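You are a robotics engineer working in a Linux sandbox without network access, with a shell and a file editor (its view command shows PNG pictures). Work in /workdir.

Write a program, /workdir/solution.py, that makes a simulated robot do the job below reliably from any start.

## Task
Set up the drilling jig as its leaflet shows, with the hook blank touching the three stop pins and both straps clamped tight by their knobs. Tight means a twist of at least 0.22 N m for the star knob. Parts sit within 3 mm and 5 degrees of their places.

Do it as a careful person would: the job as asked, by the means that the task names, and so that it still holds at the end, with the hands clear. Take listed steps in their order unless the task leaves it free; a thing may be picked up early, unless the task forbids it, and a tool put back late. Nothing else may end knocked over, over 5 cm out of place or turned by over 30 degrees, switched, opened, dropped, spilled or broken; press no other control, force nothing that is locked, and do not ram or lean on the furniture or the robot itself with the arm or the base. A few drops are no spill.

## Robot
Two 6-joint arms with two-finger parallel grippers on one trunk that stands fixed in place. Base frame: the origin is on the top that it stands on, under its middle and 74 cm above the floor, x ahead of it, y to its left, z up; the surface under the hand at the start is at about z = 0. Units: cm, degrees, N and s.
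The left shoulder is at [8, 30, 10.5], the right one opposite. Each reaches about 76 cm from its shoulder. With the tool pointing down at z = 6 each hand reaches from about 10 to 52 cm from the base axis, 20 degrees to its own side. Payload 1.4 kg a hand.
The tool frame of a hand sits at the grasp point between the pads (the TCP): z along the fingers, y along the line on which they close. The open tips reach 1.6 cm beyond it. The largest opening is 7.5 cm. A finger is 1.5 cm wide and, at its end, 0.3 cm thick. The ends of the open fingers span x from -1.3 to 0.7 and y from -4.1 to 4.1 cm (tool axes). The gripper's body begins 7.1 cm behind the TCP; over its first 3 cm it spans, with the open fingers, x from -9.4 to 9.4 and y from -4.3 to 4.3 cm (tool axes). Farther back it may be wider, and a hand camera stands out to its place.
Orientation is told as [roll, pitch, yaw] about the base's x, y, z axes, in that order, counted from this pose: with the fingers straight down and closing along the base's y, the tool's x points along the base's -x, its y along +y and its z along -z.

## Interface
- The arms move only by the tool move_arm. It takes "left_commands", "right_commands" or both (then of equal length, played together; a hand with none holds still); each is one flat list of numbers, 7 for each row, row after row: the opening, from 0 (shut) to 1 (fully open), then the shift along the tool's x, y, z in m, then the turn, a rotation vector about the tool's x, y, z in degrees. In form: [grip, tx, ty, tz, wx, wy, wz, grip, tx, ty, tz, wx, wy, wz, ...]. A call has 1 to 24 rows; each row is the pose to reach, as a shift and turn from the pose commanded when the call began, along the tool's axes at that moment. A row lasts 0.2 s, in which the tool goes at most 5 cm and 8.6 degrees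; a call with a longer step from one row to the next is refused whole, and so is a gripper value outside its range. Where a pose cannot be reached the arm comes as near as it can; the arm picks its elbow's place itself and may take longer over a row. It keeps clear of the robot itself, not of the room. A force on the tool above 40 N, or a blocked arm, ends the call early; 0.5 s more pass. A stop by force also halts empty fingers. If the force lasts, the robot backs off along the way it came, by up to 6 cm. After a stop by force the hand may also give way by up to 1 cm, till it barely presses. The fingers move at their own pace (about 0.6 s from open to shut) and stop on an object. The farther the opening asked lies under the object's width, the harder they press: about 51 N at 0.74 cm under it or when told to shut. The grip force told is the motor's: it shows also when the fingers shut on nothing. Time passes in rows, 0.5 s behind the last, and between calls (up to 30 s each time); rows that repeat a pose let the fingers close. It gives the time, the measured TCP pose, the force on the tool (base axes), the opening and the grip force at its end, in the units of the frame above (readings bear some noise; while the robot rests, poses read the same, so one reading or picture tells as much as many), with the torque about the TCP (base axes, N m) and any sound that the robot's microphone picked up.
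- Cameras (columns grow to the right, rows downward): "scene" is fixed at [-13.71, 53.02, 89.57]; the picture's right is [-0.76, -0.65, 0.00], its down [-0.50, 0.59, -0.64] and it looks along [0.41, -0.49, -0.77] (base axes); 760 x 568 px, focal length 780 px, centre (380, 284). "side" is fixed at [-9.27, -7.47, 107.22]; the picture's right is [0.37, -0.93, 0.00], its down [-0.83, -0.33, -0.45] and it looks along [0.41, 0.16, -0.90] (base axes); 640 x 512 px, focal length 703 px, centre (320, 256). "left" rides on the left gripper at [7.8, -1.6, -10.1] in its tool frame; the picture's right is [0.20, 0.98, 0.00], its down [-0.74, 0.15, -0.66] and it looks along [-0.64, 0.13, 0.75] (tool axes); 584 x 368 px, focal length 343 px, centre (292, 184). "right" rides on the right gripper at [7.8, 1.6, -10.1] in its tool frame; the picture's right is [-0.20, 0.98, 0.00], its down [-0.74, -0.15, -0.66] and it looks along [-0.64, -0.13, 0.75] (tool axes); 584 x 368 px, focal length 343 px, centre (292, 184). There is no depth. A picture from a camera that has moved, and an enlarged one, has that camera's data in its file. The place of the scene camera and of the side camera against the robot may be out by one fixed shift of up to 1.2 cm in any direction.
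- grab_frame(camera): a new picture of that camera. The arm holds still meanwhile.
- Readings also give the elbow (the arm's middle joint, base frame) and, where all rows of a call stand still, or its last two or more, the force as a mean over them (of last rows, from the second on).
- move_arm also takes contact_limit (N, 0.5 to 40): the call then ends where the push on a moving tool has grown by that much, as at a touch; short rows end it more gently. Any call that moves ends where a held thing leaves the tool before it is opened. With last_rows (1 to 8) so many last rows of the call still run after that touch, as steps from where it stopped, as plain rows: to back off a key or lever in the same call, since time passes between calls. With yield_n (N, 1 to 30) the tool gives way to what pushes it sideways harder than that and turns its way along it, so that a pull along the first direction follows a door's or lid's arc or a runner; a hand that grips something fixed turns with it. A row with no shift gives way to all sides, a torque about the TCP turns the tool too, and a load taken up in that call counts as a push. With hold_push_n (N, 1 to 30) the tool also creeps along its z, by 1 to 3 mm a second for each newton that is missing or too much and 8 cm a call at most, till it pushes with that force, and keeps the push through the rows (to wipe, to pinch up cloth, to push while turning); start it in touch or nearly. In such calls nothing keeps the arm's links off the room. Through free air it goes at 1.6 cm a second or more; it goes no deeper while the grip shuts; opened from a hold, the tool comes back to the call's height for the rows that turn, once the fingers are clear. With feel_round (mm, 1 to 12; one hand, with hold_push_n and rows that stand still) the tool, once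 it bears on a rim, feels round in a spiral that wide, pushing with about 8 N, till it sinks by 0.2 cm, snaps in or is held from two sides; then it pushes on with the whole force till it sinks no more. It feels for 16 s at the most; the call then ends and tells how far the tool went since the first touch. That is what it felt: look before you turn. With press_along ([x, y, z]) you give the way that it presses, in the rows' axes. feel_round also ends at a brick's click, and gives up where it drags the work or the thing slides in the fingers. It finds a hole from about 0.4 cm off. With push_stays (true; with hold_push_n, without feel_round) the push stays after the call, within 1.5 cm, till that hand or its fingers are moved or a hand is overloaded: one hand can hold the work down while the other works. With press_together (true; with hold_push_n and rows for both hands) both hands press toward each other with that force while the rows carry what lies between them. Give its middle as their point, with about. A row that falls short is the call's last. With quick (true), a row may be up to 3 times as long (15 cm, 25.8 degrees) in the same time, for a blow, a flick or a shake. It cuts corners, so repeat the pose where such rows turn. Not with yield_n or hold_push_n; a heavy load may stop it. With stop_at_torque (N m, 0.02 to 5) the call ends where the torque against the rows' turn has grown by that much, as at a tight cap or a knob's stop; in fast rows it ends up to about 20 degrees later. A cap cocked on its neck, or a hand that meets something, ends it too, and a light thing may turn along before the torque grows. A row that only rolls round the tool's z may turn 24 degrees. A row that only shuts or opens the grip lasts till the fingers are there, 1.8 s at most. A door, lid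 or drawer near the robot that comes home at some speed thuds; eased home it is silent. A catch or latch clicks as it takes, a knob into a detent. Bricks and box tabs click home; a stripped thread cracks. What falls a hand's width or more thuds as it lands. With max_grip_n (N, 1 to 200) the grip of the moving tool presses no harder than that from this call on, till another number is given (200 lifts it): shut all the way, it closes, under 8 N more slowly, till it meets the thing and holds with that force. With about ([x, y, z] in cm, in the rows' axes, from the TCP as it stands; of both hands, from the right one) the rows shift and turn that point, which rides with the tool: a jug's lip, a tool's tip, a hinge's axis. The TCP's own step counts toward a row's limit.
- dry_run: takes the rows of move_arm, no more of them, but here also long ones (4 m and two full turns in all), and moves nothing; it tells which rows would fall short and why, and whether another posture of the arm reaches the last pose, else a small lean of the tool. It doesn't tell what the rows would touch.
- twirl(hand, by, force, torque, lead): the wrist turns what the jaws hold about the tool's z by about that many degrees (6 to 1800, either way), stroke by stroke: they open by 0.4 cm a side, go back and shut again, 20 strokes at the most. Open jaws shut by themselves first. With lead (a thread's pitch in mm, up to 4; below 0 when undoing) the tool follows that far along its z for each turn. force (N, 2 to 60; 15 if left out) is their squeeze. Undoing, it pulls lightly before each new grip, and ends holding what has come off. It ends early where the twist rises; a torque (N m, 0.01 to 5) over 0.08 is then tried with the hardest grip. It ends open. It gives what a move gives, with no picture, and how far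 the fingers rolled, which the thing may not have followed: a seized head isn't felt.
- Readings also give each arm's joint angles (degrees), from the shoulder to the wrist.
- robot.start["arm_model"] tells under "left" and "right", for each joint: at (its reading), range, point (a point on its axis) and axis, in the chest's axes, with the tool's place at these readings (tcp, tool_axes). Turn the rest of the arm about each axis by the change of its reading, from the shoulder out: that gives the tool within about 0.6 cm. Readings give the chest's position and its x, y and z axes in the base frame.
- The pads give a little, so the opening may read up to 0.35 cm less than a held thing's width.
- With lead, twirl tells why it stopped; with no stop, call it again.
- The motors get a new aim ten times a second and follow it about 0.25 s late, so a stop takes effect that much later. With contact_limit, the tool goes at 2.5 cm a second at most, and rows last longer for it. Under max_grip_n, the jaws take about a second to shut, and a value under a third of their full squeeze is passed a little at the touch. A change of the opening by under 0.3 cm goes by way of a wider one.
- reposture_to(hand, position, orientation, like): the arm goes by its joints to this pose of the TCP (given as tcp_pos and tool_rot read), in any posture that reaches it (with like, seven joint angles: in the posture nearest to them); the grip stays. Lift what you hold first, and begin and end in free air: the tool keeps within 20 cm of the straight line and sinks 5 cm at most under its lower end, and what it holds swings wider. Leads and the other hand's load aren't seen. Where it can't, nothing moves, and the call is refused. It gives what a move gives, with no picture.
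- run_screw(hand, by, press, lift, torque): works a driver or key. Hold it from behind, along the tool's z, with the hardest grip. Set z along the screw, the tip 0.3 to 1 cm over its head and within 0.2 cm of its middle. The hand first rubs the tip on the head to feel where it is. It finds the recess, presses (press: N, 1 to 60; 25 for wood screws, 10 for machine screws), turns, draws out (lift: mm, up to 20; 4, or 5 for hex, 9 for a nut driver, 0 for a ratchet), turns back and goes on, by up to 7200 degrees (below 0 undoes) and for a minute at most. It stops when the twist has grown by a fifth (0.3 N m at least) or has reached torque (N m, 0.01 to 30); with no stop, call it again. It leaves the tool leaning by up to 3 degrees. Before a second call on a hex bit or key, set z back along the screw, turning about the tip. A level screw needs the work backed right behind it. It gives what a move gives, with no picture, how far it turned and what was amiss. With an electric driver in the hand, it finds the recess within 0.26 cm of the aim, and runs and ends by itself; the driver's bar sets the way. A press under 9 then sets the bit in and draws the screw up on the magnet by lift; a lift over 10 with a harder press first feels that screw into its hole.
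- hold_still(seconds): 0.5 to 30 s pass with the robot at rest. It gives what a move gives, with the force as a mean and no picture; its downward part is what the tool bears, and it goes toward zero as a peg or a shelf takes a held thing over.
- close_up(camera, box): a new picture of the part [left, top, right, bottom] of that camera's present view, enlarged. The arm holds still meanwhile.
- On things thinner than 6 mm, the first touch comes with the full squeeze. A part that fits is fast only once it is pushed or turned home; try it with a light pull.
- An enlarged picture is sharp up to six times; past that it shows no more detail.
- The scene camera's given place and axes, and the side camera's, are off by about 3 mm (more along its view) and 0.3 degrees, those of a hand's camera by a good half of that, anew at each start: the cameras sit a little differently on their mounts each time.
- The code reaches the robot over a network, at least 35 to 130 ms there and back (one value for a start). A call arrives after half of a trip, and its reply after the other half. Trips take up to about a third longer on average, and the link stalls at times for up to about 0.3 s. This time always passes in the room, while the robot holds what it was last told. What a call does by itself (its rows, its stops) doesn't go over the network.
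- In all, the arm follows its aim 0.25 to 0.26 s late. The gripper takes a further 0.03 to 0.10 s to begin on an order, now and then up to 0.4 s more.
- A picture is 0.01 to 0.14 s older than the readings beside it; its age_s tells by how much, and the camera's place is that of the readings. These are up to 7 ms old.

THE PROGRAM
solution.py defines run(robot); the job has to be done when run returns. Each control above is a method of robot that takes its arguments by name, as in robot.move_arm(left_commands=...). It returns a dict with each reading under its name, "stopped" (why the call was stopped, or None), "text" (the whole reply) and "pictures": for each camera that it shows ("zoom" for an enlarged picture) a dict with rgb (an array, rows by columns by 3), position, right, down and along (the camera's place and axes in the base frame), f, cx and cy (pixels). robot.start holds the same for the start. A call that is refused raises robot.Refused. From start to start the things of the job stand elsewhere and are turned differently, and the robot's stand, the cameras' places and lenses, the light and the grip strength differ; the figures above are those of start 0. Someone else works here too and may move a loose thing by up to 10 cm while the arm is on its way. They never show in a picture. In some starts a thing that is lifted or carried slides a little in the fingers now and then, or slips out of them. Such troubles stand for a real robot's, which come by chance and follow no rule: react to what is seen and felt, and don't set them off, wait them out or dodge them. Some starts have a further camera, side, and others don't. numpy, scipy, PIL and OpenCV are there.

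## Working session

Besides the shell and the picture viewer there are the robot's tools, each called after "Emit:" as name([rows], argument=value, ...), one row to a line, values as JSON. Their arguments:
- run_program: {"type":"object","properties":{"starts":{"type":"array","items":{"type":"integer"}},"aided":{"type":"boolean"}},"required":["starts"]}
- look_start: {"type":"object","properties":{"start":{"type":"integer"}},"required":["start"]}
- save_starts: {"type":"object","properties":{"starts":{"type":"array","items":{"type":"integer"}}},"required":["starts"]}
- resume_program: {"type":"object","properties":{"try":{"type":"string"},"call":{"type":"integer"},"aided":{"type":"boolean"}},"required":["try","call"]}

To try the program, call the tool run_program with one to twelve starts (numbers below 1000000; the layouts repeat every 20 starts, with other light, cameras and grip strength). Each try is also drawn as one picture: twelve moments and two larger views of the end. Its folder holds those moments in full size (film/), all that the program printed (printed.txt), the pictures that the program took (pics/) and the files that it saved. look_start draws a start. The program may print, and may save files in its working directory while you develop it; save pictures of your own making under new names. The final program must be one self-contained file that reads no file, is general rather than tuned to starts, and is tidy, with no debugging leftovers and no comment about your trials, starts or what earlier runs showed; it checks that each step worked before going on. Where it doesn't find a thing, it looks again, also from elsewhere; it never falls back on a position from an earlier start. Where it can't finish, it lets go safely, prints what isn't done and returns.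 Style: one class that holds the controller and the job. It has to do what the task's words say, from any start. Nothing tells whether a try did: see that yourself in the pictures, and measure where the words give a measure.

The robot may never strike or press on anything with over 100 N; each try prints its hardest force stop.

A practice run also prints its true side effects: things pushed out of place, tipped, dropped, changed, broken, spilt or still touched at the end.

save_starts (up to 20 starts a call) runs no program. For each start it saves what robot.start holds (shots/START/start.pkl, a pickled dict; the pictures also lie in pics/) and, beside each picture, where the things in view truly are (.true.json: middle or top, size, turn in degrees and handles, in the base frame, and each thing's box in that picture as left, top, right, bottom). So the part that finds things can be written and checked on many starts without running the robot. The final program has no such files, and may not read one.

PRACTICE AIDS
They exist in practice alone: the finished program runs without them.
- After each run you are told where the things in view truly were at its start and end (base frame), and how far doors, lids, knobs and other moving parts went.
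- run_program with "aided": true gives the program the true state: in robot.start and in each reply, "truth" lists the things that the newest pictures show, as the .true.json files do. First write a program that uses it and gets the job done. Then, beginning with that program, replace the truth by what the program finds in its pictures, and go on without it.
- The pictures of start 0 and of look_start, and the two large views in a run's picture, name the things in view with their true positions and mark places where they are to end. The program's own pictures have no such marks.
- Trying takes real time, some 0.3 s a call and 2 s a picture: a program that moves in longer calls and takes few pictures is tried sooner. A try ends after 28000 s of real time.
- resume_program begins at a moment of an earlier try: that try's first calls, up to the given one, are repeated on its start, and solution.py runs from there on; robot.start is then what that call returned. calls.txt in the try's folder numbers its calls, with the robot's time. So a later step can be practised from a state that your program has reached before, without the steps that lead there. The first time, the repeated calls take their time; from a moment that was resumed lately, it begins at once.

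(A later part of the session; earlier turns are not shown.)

```bash
cd /workdir && ls && wc -l src/*.py && cat mk.sh && ls -la --time-style=full-iso runs/009_start*/ | head -60
```

```text
__pycache__
base.py
bundle.py
dev.py
devlog.py
devtruth.py
exp1.py
exp2.py
exp3.py
exp4.py
kin0.py
lay.py
mk.sh
mock.py
mont.py
old
ov.py
ovz.py
pics
runs
shots
solution.py
src
start0
t1.py
t10.py
t11.py
t12.py
t2.py
t3.py
t4.py
t5.py
t6.py
t7.py
t8.py
t9.py
tmp
  288 src/a_geom.py
  177 src/b_see.py
  122 src/c_arm.py
  337 src/d_job.py
  144 src/e_plan.py
  160 src/f_handle.py
 1228 total
#!/bin/bash
cat src/*.py "$@" > solution.py; python3 -m py_compile solution.py
runs/009_start0/:
total 1432
drwxr-xr-x  4 agent agent    4096 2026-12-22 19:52:44.040650012 +0000 .
drwxr-xr-x 17 agent agent    4096 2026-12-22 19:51:10.712654204 +0000 ..
-rw-r--r--  1 agent agent     696 1970-01-01 00:00:00.000000000 +0000 calls.txt
drwxr-xr-x  2 agent agent    4096 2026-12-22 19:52:44.020650013 +0000 film
-rw-r--r--  1 agent agent 1291426 1970-01-01 00:00:00.000000000 +0000 film.png
-rw-r--r--  1 agent agent   38796 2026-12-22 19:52:15.300576084 +0000 log.pkl
-rw-r--r--  1 agent agent   26580 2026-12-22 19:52:15.301412275 +0000 moves.pkl
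drwxr-xr-x  2 agent agent    4096 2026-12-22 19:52:07.452651656 +0000 pics
-rw-r--r--  1 agent agent     583 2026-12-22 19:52:15.296651303 +0000 printed.txt
-rw-r--r--  1 agent agent   72996 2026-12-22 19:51:09.396381889 +0000 solution.py
-rw-r--r--  1 agent agent    2034 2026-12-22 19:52:15.301539135 +0000 trace.txt

runs/009_start1/:
total 1764
drwxr-xr-x  4 agent agent    4096 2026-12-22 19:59:24.452632030 +0000 .
drwxr-xr-x 17 agent agent    4096 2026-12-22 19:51:10.712654204 +0000 ..
-rw-r--r--  1 agent agent    4286 1970-01-01 00:00:00.000000000 +0000 calls.txt
drwxr-xr-x  2 agent agent    4096 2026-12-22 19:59:24.412632032 +0000 film
-rw-r--r--  1 agent agent 1337149 1970-01-01 00:00:00.000000000 +0000 film.png
-rw-r--r--  1 agent agent  176328 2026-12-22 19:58:39.048634069 +0000 log.pkl
-rw-r--r--  1 agent agent  160511 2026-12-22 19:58:39.052634069 +0000 moves.pkl
drwxr-xr-x  2 agent agent    4096 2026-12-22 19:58:38.319527562 +0000 pics
-rw-r--r--  1 agent agent    5306 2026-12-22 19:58:39.044634070 +0000 printed.txt
-rw-r--r--  1 agent agent   72996 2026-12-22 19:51:10.732359131 +0000 solution.py
-rw-r--r--  1 agent agent   14318 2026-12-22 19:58:39.054825115 +0000 trace.txt

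runs/009_start18/:
total 1848
drwxr-xr-x  4 agent agent    4096 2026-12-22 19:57:56.688635972 +0000 .
drwxr-xr-x 17 agent agent    4096 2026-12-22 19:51:10.712654204 +0000 ..
-rw-r--r--  1 agent agent    3515 1970-01-01 00:00:00.000000000 +0000 calls.txt
drwxr-xr-x  2 agent agent    4096 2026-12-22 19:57:56.668635973 +0000 film
-rw-r--r--  1 agent agent 1489860 1970-01-01 00:00:00.000000000 +0000 film.png
-rw-r--r--  1 agent agent  150591 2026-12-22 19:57:44.520636518 +0000 log.pkl
-rw-r--r--  1 agent agent  128667 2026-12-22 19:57:44.522502838 +0000 moves.pkl
drwxr-xr-x  2 agent agent    4096 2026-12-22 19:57:44.293192602 +0000 pics
-rw-r--r--  1 agent agent    4187 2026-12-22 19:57:44.516636518 +0000 printed.txt
-rw-r--r--  1 agent agent   72996 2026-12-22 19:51:09.800654245 +0000 solution.py
-rw-r--r--  1 agent agent   13134 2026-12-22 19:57:44.524162416 +0000 trace.txt

runs/009_start6/:
total 1508
drwxr-xr-x  4 agent agent    4096 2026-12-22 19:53:04.152649109 +0000 .
drwxr-xr-x 17 agent agent    4096 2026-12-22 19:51:10.712654204 +0000 ..
-rw-r--r--  1 agent agent     949 1970-01-01 00:00:00.000000000 +0000 calls.txt
drwxr-xr-x  2 agent agent    4096 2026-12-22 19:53:04.128649110 +0000 film
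-rw-r--r--  1 agent agent 1349022 1970-01-01 00:00:00.000000000 +0000 film.png
-rw-r--r--  1 agent agent   47954 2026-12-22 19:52:40.804517970 +0000 log.pkl
-rw-r--r--  1 agent agent   37638 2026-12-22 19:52:40.808553186 +0000 moves.pkl
drwxr-xr-x  2 agent agent    4096 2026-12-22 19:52:28.394273531 +0000 pics
-rw-r--r--  1 agent agent    1104 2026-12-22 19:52:40.800650158 +0000 printed.txt
-rw-r--r--  1 agent agent   72996 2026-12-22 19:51:10.400855947 +0000 solution.py
-rw-r--r--  1 agent agent    2550 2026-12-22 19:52:40.809294509 +0000 trace.txt
```

```bash
cd /workdir && cat src/a_geom.py src/b_see.py
```

```text
"""Sets up the drilling jig as its leaflet shows (lengths in cm, angles in degrees)."""
from types import SimpleNamespace as Record

import cv2
import numpy as np
from scipy.spatial import ConvexHull
from scipy.spatial.transform import Rotation

X, Y, Z = np.eye(3)


# ---------------------------------------------------------------- poses

def turn(vector):
    return Rotation.from_rotvec(vector, degrees=True).as_matrix()


def turn_vector(matrix):
    return Rotation.from_matrix(matrix[:3, :3]).as_rotvec(degrees=True)


def pose(position=(0, 0, 0), matrix=np.eye(3)):
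    out = np.eye(4)
    out[:3, :3], out[:3, 3] = matrix, position
    return out


def flat_pose(x, y, z, yaw=0.0):
    return pose((x, y, z), turn(Z * yaw))


def inverse(frame):
    return pose(-frame[:3, :3].T @ frame[:3, 3], frame[:3, :3].T)


def carry(frame, points):
    return np.asarray(points, float) @ frame[:3, :3].T + frame[:3, 3]


def nudged(frame, step):
    """The frame shifted by step[:3] and turned about its own origin by step[3:]."""
    return pose(frame[:3, 3] + step[:3], turn(step[3:]) @ frame[:3, :3])


def step_between(start, end):
    return np.r_[end[:3, 3] - start[:3, 3], turn_vector(end[:3, :3] @ start[:3, :3].T)]


def step_carrier(lever):
    """The matrix that tells a body's small step at one point from its step at another, lever before it."""
    return np.block([[np.eye(3), np.radians(np.cross(np.eye(3), lever)).T], [np.zeros((3, 3)), np.eye(3)]])


def lifted(frame, height):
    return pose(frame[:3, 3] + Z * height, frame[:3, :3])


def unit(vector):
    return vector / np.linalg.norm(vector, axis=-1, keepdims=True)


def yaw_of(frame):
    return np.degrees(np.arctan2(frame[1, 0], frame[0, 0]))


def tilt_of(frame):
    return np.degrees(np.arccos(np.clip(frame[2, 2], -1, 1)))


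def wrapped(angle, period=360.0):
    return (angle + period / 2) % period - period / 2


# ---------------------------------------------------------------- shapes
# A shape is a set of convex solids, which hide things and are in the way, and of edges to look for.

def new_shape(spacing):
    return Record(spacing=spacing, solids=[], corners=[], rounds=[], points=np.zeros((0, 3)),
                  steps=np.zeros((0, 3)), painted=np.zeros(0, bool), weights=np.zeros(0))


def add_edge(shape, corners, weight=1.0, painted=False, spacing=None):
    corners = np.asarray(corners, float)
    for a, b in zip(corners[:-1], corners[1:]):
        count = max(1, round(np.linalg.norm(b - a) / (spacing or shape.spacing)))
        share = (np.arange(count)[:, None] + 0.5) / count
        shape.points = np.vstack([shape.points, a + share * (b - a)])
        shape.steps = np.vstack([shape.steps, np.tile((b - a) / count, (count, 1))])
        shape.painted = np.r_[shape.painted, np.full(count, painted)]
        shape.weights = np.r_[shape.weights, np.full(count, weight)]


def rectangle(x, y, length, width, z):
    signs = np.array([(-1, -1), (1, -1), (1, 1), (-1, 1), (-1, -1)])
    return np.c_[(x, y) + signs * (length / 2, width / 2), np.full(5, z)]


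def circle(x, y, radius, z, count=16):
    angle = np.linspace(0, 2 * np.pi, count + 1)
    return np.c_[x + radius * np.cos(angle), y + radius * np.sin(angle), np.full(count + 1, z)]


def add_ring(shape, x, y, radius, z, weight=1.0, count=16):
    add_edge(shape, circle(x, y, radius / np.cos(np.pi / count), z, count), weight, spacing=9)


def add_solid(shape, corners):
    hull = ConvexHull(corners)
    shape.solids.append(np.unique(hull.equations.round(6), axis=0))
    shape.corners.append(np.asarray(corners, float)[hull.vertices])


def add_box(shape, x, y, length, width, bottom, top, weight=1.0, foot=0.4, spacing=None):
    low, high = rectangle(x, y, length, width, bottom), rectangle(x, y, length, width, top)
    add_solid(shape, np.vstack([low[:4], high[:4]]))
    if weight:
        add_edge(shape, high, weight, spacing=spacing)
        add_edge(shape, low, weight * foot, spacing=spacing)
        for a, b in zip(low[:4], high[:4]):
            add_edge(shape, [a, b], weight * 0.6)


def add_cylinder(shape, x, y, radius, bottom, top, weight=1.0, foot=0.4, bevel=0.0):
    add_solid(shape, np.vstack([circle(x, y, radius - bevel / 2, z, 12)[:-1]
                                for z in (bottom + bevel / 2, top - bevel / 2)]))
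    add_ring(shape, x, y, radius - bevel / 2, top - bevel / 3, weight)
    if foot:
        add_ring(shape, x, y, radius - bevel / 2, bottom + bevel / 3, weight * foot)
    shape.rounds.append((x, y, radius, bottom + bevel, top - bevel, weight))


def edges_of(shape, eye):
    """Edge samples of a shape, with the outlines of its round parts as seen from eye (its own frame)."""
    points, steps, weights = [shape.points], [shape.steps], [shape.weights]
    for x, y, radius, bottom, top, weight in shape.rounds:
        away = np.hypot(eye[0] - x, eye[1] - y)
        if away < radius * 1.2:
            continue
        count = max(1, round((top - bottom) / 0.2))
        heights = bottom + (np.arange(count) + 0.5) / count * (top - bottom)
        for side in (-1, 1):
            angle = np.arctan2(eye[1] - y, eye[0] - x) + side * np.arccos(radius / away)
            points.append(np.c_[np.full(count, x + radius * np.cos(angle)),
                                np.full(count, y + radius * np.sin(angle)), heights])
            steps.append(np.tile(Z * (top - bottom) / count, (count, 1)))
            weights.append(np.full(count, weight))
    points = np.vstack(points)
    painted = np.r_[shape.painted, np.zeros(len(points) - len(shape.painted), bool)]
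    return points, np.vstack(steps), painted, np.concatenate(weights)


def hidden_by(shape, frame, eye, points, margin=-0.02):
    """Which of the points the shape, standing at frame, hides from eye."""
    back = inverse(frame)
    eye, rays = carry(back, eye), (points - eye) @ frame[:3, :3]
    hidden = np.zeros(len(points), bool)
    for planes in shape.solids:
        gap = margin - (planes[:, :3] @ eye + planes[:, 3])
        rate = rays @ planes[:, :3].T
        rate[np.abs(rate) < 1e-9] = 1e-9
        cut = gap / rate
        enters = np.where(rate < 0, cut, 0).max(axis=1)
        leaves = np.where(rate > 0, cut, 1).min(axis=1)
        hidden |= np.maximum(enters, 0) < np.minimum(leaves, 1)
    return hidden


def clearance(shape, frame, points):
    """About how far each point lies outside the shape (below zero: inside)."""
    local = carry(inverse(frame), points)
    return np.min([(local @ planes[:, :3].T + planes[:, 3]).max(axis=1) for planes in shape.solids], axis=0)


# The board and the plate are told from the point on the table under the plate's middle.
BOARD_TOP, HOLE_BOTTOM, PLATE_TOP, BLANK_TOP, BLOCK_TOP, KNOB_SEAT, STUD_TOP = 1.2, 1.6, 2.75, 4.66, 5.29, 6.3, 7.5
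PIN_HOLES = [(-8.25, -4.0), (-8.25, 4.0), (-4.99, 9.55)]
STUDS = [(0.15, -6.82), (0.15, 6.82)]
BLOCK_X, BLANK_X, TEMPLATE_X = 5.77, -4.99, -6.56
TEMPLATE_PIN_HOLES = [(-1.69, -4.0), (-1.69, 4.0)]
BUSH_HOLES = {"small bush": (1.2, 2.25, 0.51), "large bush": (1.2, -2.25, 0.71)}
PIN_RESTS = [(-8.76, 18.5), (-8.76, 24.0), (-8.76, 29.5)]
STRAP_RESTS = [(-2.95, -23.5), (3.85, -23.5)]
KNOB_RESTS = [(-6.25, -35.5), (2.75, -35.5)]
TEMPLATE_REST = (9.75, 26.5)


def board_shape():
    shape = new_shape(0.3)
    add_box(shape, 12.25, 0, 52, 86, 0, BOARD_TOP, 0.5, spacing=0.7)
    for x, y in [(-7.76, 12.87), (-7.76, -12.87), (7.76, 12.87), (7.76, -12.87), (-11.13, 0), (11.13, 0)]:
        add_cylinder(shape, x, y, 0.76, BOARD_TOP, 2.2, 0.6, 0)
    for x, y in PIN_RESTS:
        add_box(shape, x, y, 2.66, 2.66, BOARD_TOP, 2.5, 0.6)
    for y, size, radius in [(-19, 2.66, 0.55), (-25, 3.06, 0.75)]:
        add_box(shape, -9.75, y, size, size, BOARD_TOP, 1.92, 0.6)
        add_ring(shape, -9.75, y, radius, 1.92, 0.6)
    for x, y in STRAP_RESTS:
        for side in (-4, 4):
            add_box(shape, x, y + side, 3.4, 0.8, BOARD_TOP, 2.2, 0)
    for x, y in KNOB_RESTS:
        add_cylinder(shape, x, y, 0.9, BOARD_TOP, 2.0, 0.3, 0)
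    add_solid(shape, [(x, y, z) for x, z in [(18.8, 1.2), (34, 27.7), (38, 1.2)] for y in (-21, 21)])
    return shape


def plate_shape():
    shape = new_shape(0.3)
    add_box(shape, 0, 0, 20.5, 24, BOARD_TOP, PLATE_TOP - 0.04, 0.8, 0.3)
    add_edge(shape, rectangle(BLANK_X, 0, 5.42, 17.94, PLATE_TOP + 0.02), 1.5, painted=True)
    for x, y in PIN_HOLES:
        add_ring(shape, x, y, 0.537, PLATE_TOP - 0.04)
    for x, y in STUDS:
        add_edge(shape, rectangle(BLOCK_X, y, 7.56, 5.02, PLATE_TOP + 0.02), 1.5, painted=True)
        add_cylinder(shape, x, y, 0.375, PLATE_TOP, STUD_TOP, 1.5, 0.5, 0.06)
        for side in (-2.86, 2.86):
            add_cylinder(shape, BLOCK_X + side, y, 0.42, PLATE_TOP, 3.45, 0.15, 0, 0.15)
    return shape


def part_shapes():
    """The parts, each told from the middle of its underside."""
    shapes = {kind: new_shape(0.25) for kind in
              ("pin", "blank", "template", "small bush", "large bush", "block", "strap", "knob")}
    add_cylinder(shapes["pin"], 0, 0, 0.5, 0, 4.5, foot=1, bevel=0.12)
    add_box(shapes["blank"], 0, 0, 5.5, 18, 0, 1.87)
    add_box(shapes["template"], 0, 0, 5.8, 17, 0.02, 0.56, foot=0.7)
    for x, y, radius in [(*hole, 0.525) for hole in TEMPLATE_PIN_HOLES] + list(BUSH_HOLES.values()):
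        add_ring(shapes["template"], x, y, radius, 0.56, 1.5, 20)
    for kind, head, shank, bore in [("small bush", 0.88, 0.49, 0.27), ("large bush", 1.13, 0.69, 0.43)]:
        add_cylinder(shapes[kind], 0, 0, shank, 0, 0.6, 0.5, 1)
        add_cylinder(shapes[kind], 0, 0, head, 0.6, 1.9, foot=0.8, bevel=0.06)
        add_ring(shapes[kind], 0, 0, bore, 1.9)
    add_box(shapes["block"], 0, 0, 7.62, 5.08, 0, 2.51)
    for x in np.arange(-2, 3) * 1.43:
        for y in (-1.55, 0, 1.55):
            add_ring(shapes["block"], x, y, 0.465, 2.51, 0.8, 10)
    add_box(shapes["strap"], 0, 0, 11.95, 2.13, 0.09, 0.92, foot=0.8)
    add_ring(shapes["strap"], 0, 0, 0.48, 1)
    add_cylinder(shapes["knob"], 0, 0, 1.03, 0, 1.3, 0.7, 1)
    add_solid(shapes["knob"], np.vstack([circle(0, 0, 1.5, z, 12)[:-1] for z in (1.33, 2.38)]))
    angle = np.linspace(0, 2 * np.pi, 61)
    radius = 1.71 + 0.23 * np.cos(6 * angle)
    add_edge(shapes["knob"], np.c_[radius * np.cos(angle), radius * np.sin(angle), np.full(61, 2.40)], 1)
    add_edge(shapes["knob"], np.c_[radius * np.cos(angle), radius * np.sin(angle), np.full(61, 1.30)], 0.7)
    return shapes


def top_of(shape):
    return np.vstack(shape.corners)[:, 2].max()


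def finger_shape(side):
    """One finger in the tool's frame, with its inner face at y = 0."""
    shape = new_shape(0.25)
    levels = [(1.56, 0.59, -0.71, 0.26), (-1.31, 0.73, -2.72, 0.66), (-5.0, 0.9, -5.32, 2.0), (-6.0, 0.9, -9.4, 2.4),
              (-9.0, 0.9, -9.4, 2.4)]
    for pair in zip(levels[:-1], levels[1:]):
        add_solid(shape, [(x, side * y, z) for z, near, far, thick in pair for x in (near, far) for y in (0, thick)])
    outer = [(near, side * thick, z) for z, near, far, thick in levels[2::-1]]
    add_edge(shape, outer + [(0.59, 0, 1.56), (-0.71, 0, 1.56), (-4.4, 0, -3.69)])
    return shape


def palm_shape(camera_side):
    """The gripper's body and the camera's housing, in the tool's frame."""
    shape = new_shape(1)
    add_box(shape, -4.25, 0, 10.3, 8.6, -10.1, -6.7, 0)
    add_box(shape, 8.9, 1.6 * camera_side, 3.4, 3.4, -12.8, -8.6, 0)
    return shape


def room_shape():
    """The table, and the room that the arms keep within, told from the board."""
    shape = new_shape(1)
    add_box(shape, 0, 0, 200, 300, -20, 0, 0)
    add_box(shape, 59.5, 0, 40, 300, 0, 100, 0)
    add_box(shape, 0, -80.5, 200, 40, 0, 100, 0)
    return shape


def skin_of(corners, spacing):
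    """Points all over the surface of a convex solid."""
    points = []
    for a, b, c in corners[ConvexHull(corners).simplices]:
        count = int(max(np.linalg.norm(b - a), np.linalg.norm(c - a), np.linalg.norm(c - b)) / spacing * 1.5) + 1
        points += [a + (b - a) * i / count + (c - a) * j / count for i in range(count + 1) for j in range(count + 1 - i)]
    points = np.array(points)
    return np.vstack([corners, points[np.unique(np.round(points / spacing), axis=0, return_index=True)[1]]])


# ---------------------------------------------------------------- pictures

def view_of(picture):
    """A picture made ready for edge fitting; its frame is the camera's (x right, y down, z along)."""
    rgb = np.asarray(picture["rgb"])[..., :3].astype(np.float32)
    level = np.log(rgb + 0.25 * rgb.mean())
    grey = level.mean(axis=2, keepdims=True)
    tones = np.concatenate([grey, 1.2 * (level - grey)], axis=2)
    axes = np.array([picture[name] for name in ("right", "down", "along")], float).T
    return Record(rgb=rgb, tones=cv2.GaussianBlur(tones, (0, 0), 0.7), f=picture["f"],
                  centre=np.array([picture["cx"], picture["cy"]]) - 0.5, size=np.array(rgb.shape[1::-1]),
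                  frame=pose(picture["position"], Rotation.from_matrix(axes).as_matrix()),
                  blinds=[], maps={})


def project(view, points, frame=None):
    frame = view.frame if frame is None else frame
    local = (points - frame[:3, 3]) @ frame[:3, :3]
    return view.centre + view.f * local[..., :2] / np.maximum(local[..., 2:], 0.5)


def in_picture(view, pixels, border=3):
    return ((pixels > border) & (pixels < view.size - 1 - border)).all(axis=-1)


def sampled(image, pixels):
    grid = pixels.reshape(len(pixels), -1, 2).astype(np.float32)
    values = cv2.remap(image, grid[..., 0], grid[..., 1], cv2.INTER_LINEAR, borderMode=cv2.BORDER_REPLICATE)
    return values.reshape(pixels.shape[:-1] + image.shape[2:])


def in_sight(view, points, things):
    """Which points the picture shows, given the things and the robot's own parts before them."""
    seen = in_picture(view, project(view, points)) & ((points - view.frame[:3, 3]) @ view.frame[:3, 2] > 2)
    for shape, frame, margin in view.blinds + [(thing.shape, thing.frame, -0.02) for thing in things]:
        index = np.flatnonzero(seen)
        if len(index):
            seen[index] = ~hidden_by(shape, frame, view.frame[:3, 3], points[index], margin)
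    return seen


def visible_edges(view, targets, things):
    """The edge samples of the targets that the view shows, thinned to one in about three pixels."""
    rows = []
    for number, thing in enumerate(targets):
        points, steps, painted, weights = edges_of(thing.shape, carry(inverse(thing.frame), view.frame[:3, 3]))
        rows.append((points, carry(thing.frame, points), steps @ thing.frame[:3, :3].T, painted, weights,
                     np.full(len(points), number)))
    local, points, steps, painted, weights, owner = (np.concatenate(column) for column in zip(*rows))
    along = project(view, points + steps / 2) - project(view, points - steps / 2)
    length = np.linalg.norm(along, axis=1) + 1e-9
    keep = np.diff(np.floor(np.cumsum(np.minimum(length, 3)) / 3 + 1e-6), prepend=0) > 0
    keep[keep] = in_sight(view, points[keep], things)
    along = along[keep] / length[keep, None]
    return Record(local=local[keep], points=points[keep], steps=steps[keep], owner=owner[keep],
                  painted=painted[keep], weights=weights[keep] * np.clip(length[keep] / 4, 0.75, 1.5),
                  pixels=project(view, points[keep]), along=along, normals=along[:, ::-1] * (-1, 1))


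def edge_candidates(view, edges, reach):
    """Offsets (pixels) and strengths (0 to 1) of the edges found across each sample."""
    offsets = np.arange(-reach - 2, reach + 3)
    line = edges.pixels[:, None] + offsets[None, :, None] * edges.normals[:, None]
    profile = sum(sampled(view.tones, line + shift * edges.along[:, None]) for shift in (-1.5, 0, 1.5)) / 3
    step = np.linalg.norm(profile[:, 2:] - profile[:, :-2], axis=2) / 2
    red = profile[..., 0] + profile[..., 1]
    padded = np.pad(red, ((0, 0), (1, 1)), mode="edge")
    groove = np.maximum(np.minimum(padded[:, :-4], padded[:, 4:]) - red[:, 1:-1], 0) / 1.5
    response = np.where(edges.painted[:, None], groove, step)
    left, middle, right = response[:, :-2], response[:, 1:-1], response[:, 2:]
    peak = (middle >= left) & (middle > right)
    shift = np.where(peak, 0.5 * (left - right) / np.minimum(left - 2 * middle + right, -1e-9), 0)
    return offsets[2:-2] + shift, peak * middle ** 2 / (middle ** 2 + 0.035 ** 2)


def spread(shift, turn_by):
    """The information matrix of a pose known to within these shifts and turns."""
    return np.diag(1 / np.r_[np.broadcast_to(shift, 3), np.broadcast_to(turn_by, 3)].astype(float) ** 2)


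def fit(view, targets, things, priors, camera=None, widths=(5, 2.5, 1.2, 0.8)):
    """Moves the camera and the targets till the models' edges lie on the picture's.

    priors maps a target's number to (frame, information); camera is (pivot frame, frame it is
    expected at, information). Returns the support found for each target and the poses' covariance.
    """
    free = list(priors)
    size = 6 * (len(free) + 1)
    pivot = camera[0] if camera else view.frame
    for width in widths:
        edges = visible_edges(view, targets, things)
        if not len(edges.points):
            return Record(share=np.zeros(len(targets)), amount=np.zeros(len(targets)), total=0.0,
                          pivot=pivot, covariance=np.eye(size) * 9, cost=0.0)
        offsets, strengths = edge_candidates(view, edges, int(2.5 * width + 1.5))
        local = (edges.points - view.frame[:3, 3]) @ view.frame[:3, :3]
        slope = np.c_[edges.normals, -(edges.normals * local[:, :2]).sum(axis=1) / local[:, 2]]
        slope = (slope * view.f / local[:, 2:]) @ view.frame[:3, :3].T

        def leverage(origin):
            return np.c_[slope, np.radians(np.cross(edges.points - origin, slope))]

        jacobian, information, pull = np.zeros((len(slope), size)), np.zeros((size, size)), np.zeros(size)
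        information[:6, :6] = camera[2] if camera else spread(1e-4, 1e-4)
        if camera:
            jacobian[:, :6], pull[:6] = -leverage(pivot[:3, 3]), step_between(pivot, camera[1])
        for slot, number in enumerate(free, 1):
            span = slice(6 * slot, 6 * slot + 6)
            jacobian[:, span] = leverage(targets[number].frame[:3, 3]) * (edges.owner == number)[:, None]
            information[span, span] = priors[number][1]
            pull[span] = step_between(targets[number].frame, priors[number][0])
        change = np.zeros(size)
        for _ in range(8):
            miss = offsets - (jacobian @ change)[:, None]
            belief = strengths ** 2 * np.exp(-0.5 * (miss / width) ** 2)
            total = belief.sum(axis=1)
            aim = (belief * offsets).sum(axis=1) / (total + 1e-9)
            weight = edges.weights * total / (total + 0.15) / (2 * max(width, 1.0) ** 2)
            normal = jacobian.T @ (jacobian * weight[:, None]) + information
            change = np.linalg.solve(normal, jacobian.T @ (weight * aim) + information @ pull)
        if camera:
            shift = nudged(pivot, change[:6]) @ inverse(pivot)
            pivot, view.frame = shift @ pivot, shift @ view.frame
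            view.blinds = [(shape, shift @ frame, margin) for shape, frame, margin in view.blinds]
        for slot, number in enumerate(free, 1):
            targets[number].frame = nudged(targets[number].frame, change[6 * slot:6 * slot + 6])
    miss = offsets - (jacobian @ change)[:, None]
    found = (strengths * np.exp(-0.5 * (miss / 1.0) ** 2)).max(axis=1) * edges.weights
    amount = np.bincount(edges.owner, edges.weights, len(targets))
    return Record(share=np.bincount(edges.owner, found, len(targets)) / (amount + 1e-9), amount=amount,
                  total=found.sum() / edges.weights.sum(), pivot=pivot, covariance=np.linalg.inv(normal),
                  cost=float((change - pull) @ information @ (change - pull)))


def direction_maps(view, blur):
    """For eight directions, how clearly an edge of that direction passes near each pixel."""
    if blur not in view.maps:
        across, down = (cv2.Sobel(view.tones, cv2.CV_32F, *order, ksize=3) / 8 for order in ((1, 0), (0, 1)))
        xx, yy, xy = ((a * b).sum(axis=2) for a, b in ((across, across), (down, down), (across, down)))
        angle = 0.5 * np.arctan2(2 * xy, xx - yy)
        clear = (xx + yy) / (xx + yy + 0.035 ** 2)
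        maps = []
        for normal in np.arange(8) * np.pi / 8:
            agree = np.cos(angle - normal) ** 2
            maps.append(cv2.GaussianBlur(clear * (agree ** 4 - 0.27), (0, 0), blur))
        view.maps[blur] = np.pad(np.array(maps, np.float32), ((0, 0), (1, 1), (1, 1)))
    return view.maps[blur]


def edge_scores(view, edges, pixels, shifts, blur, normals=None):
    """How well the samples at pixels match the picture's edges under each shift."""
    normals = edges.normals if normals is None else normals
    maps = direction_maps(view, blur)
    bins = np.round(np.arctan2(normals[:, 1], normals[:, 0]) / (np.pi / 8)).astype(int) % 8
    places = np.clip(np.round(pixels[None] + shifts[:, None]).astype(int) + 1, 0, view.size + 1)
    return maps[bins[None], places[..., 1], places[..., 0]] @ edges.weights / edges.weights.sum()


def grid_of(reach, spacing):
    marks = np.arange(-int(reach / spacing), int(reach / spacing) + 1) * spacing
    return np.stack(np.meshgrid(marks, marks), axis=-1).reshape(-1, 2)


def camera_guesses(view, things, reach):
    """The likeliest frames of a camera whose picture may be shifted by up to reach pixels."""
    edges, shifts, guesses = visible_edges(view, things, things), grid_of(reach, 3), []
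    if len(edges.points) < 20:
        return []
    for roll in np.arange(-(reach // 20), reach // 20 + 1) * 2.0:
        for depth in (-0.8, 0, 0.8) if reach > 30 else (0,):
            frame = view.frame @ pose(Z * depth, turn(Z * roll))
            scores = edge_scores(view, edges, project(view, edges.points, frame), shifts, 2.5)
            right, down = shifts[scores.argmax()]
            guesses.append((scores.max(), frame @ pose(matrix=turn(np.degrees([down, -right, 0]) / view.f))))
    return [frame for _, frame in sorted(guesses, key=lambda guess: -guess[0])[:3]]
```

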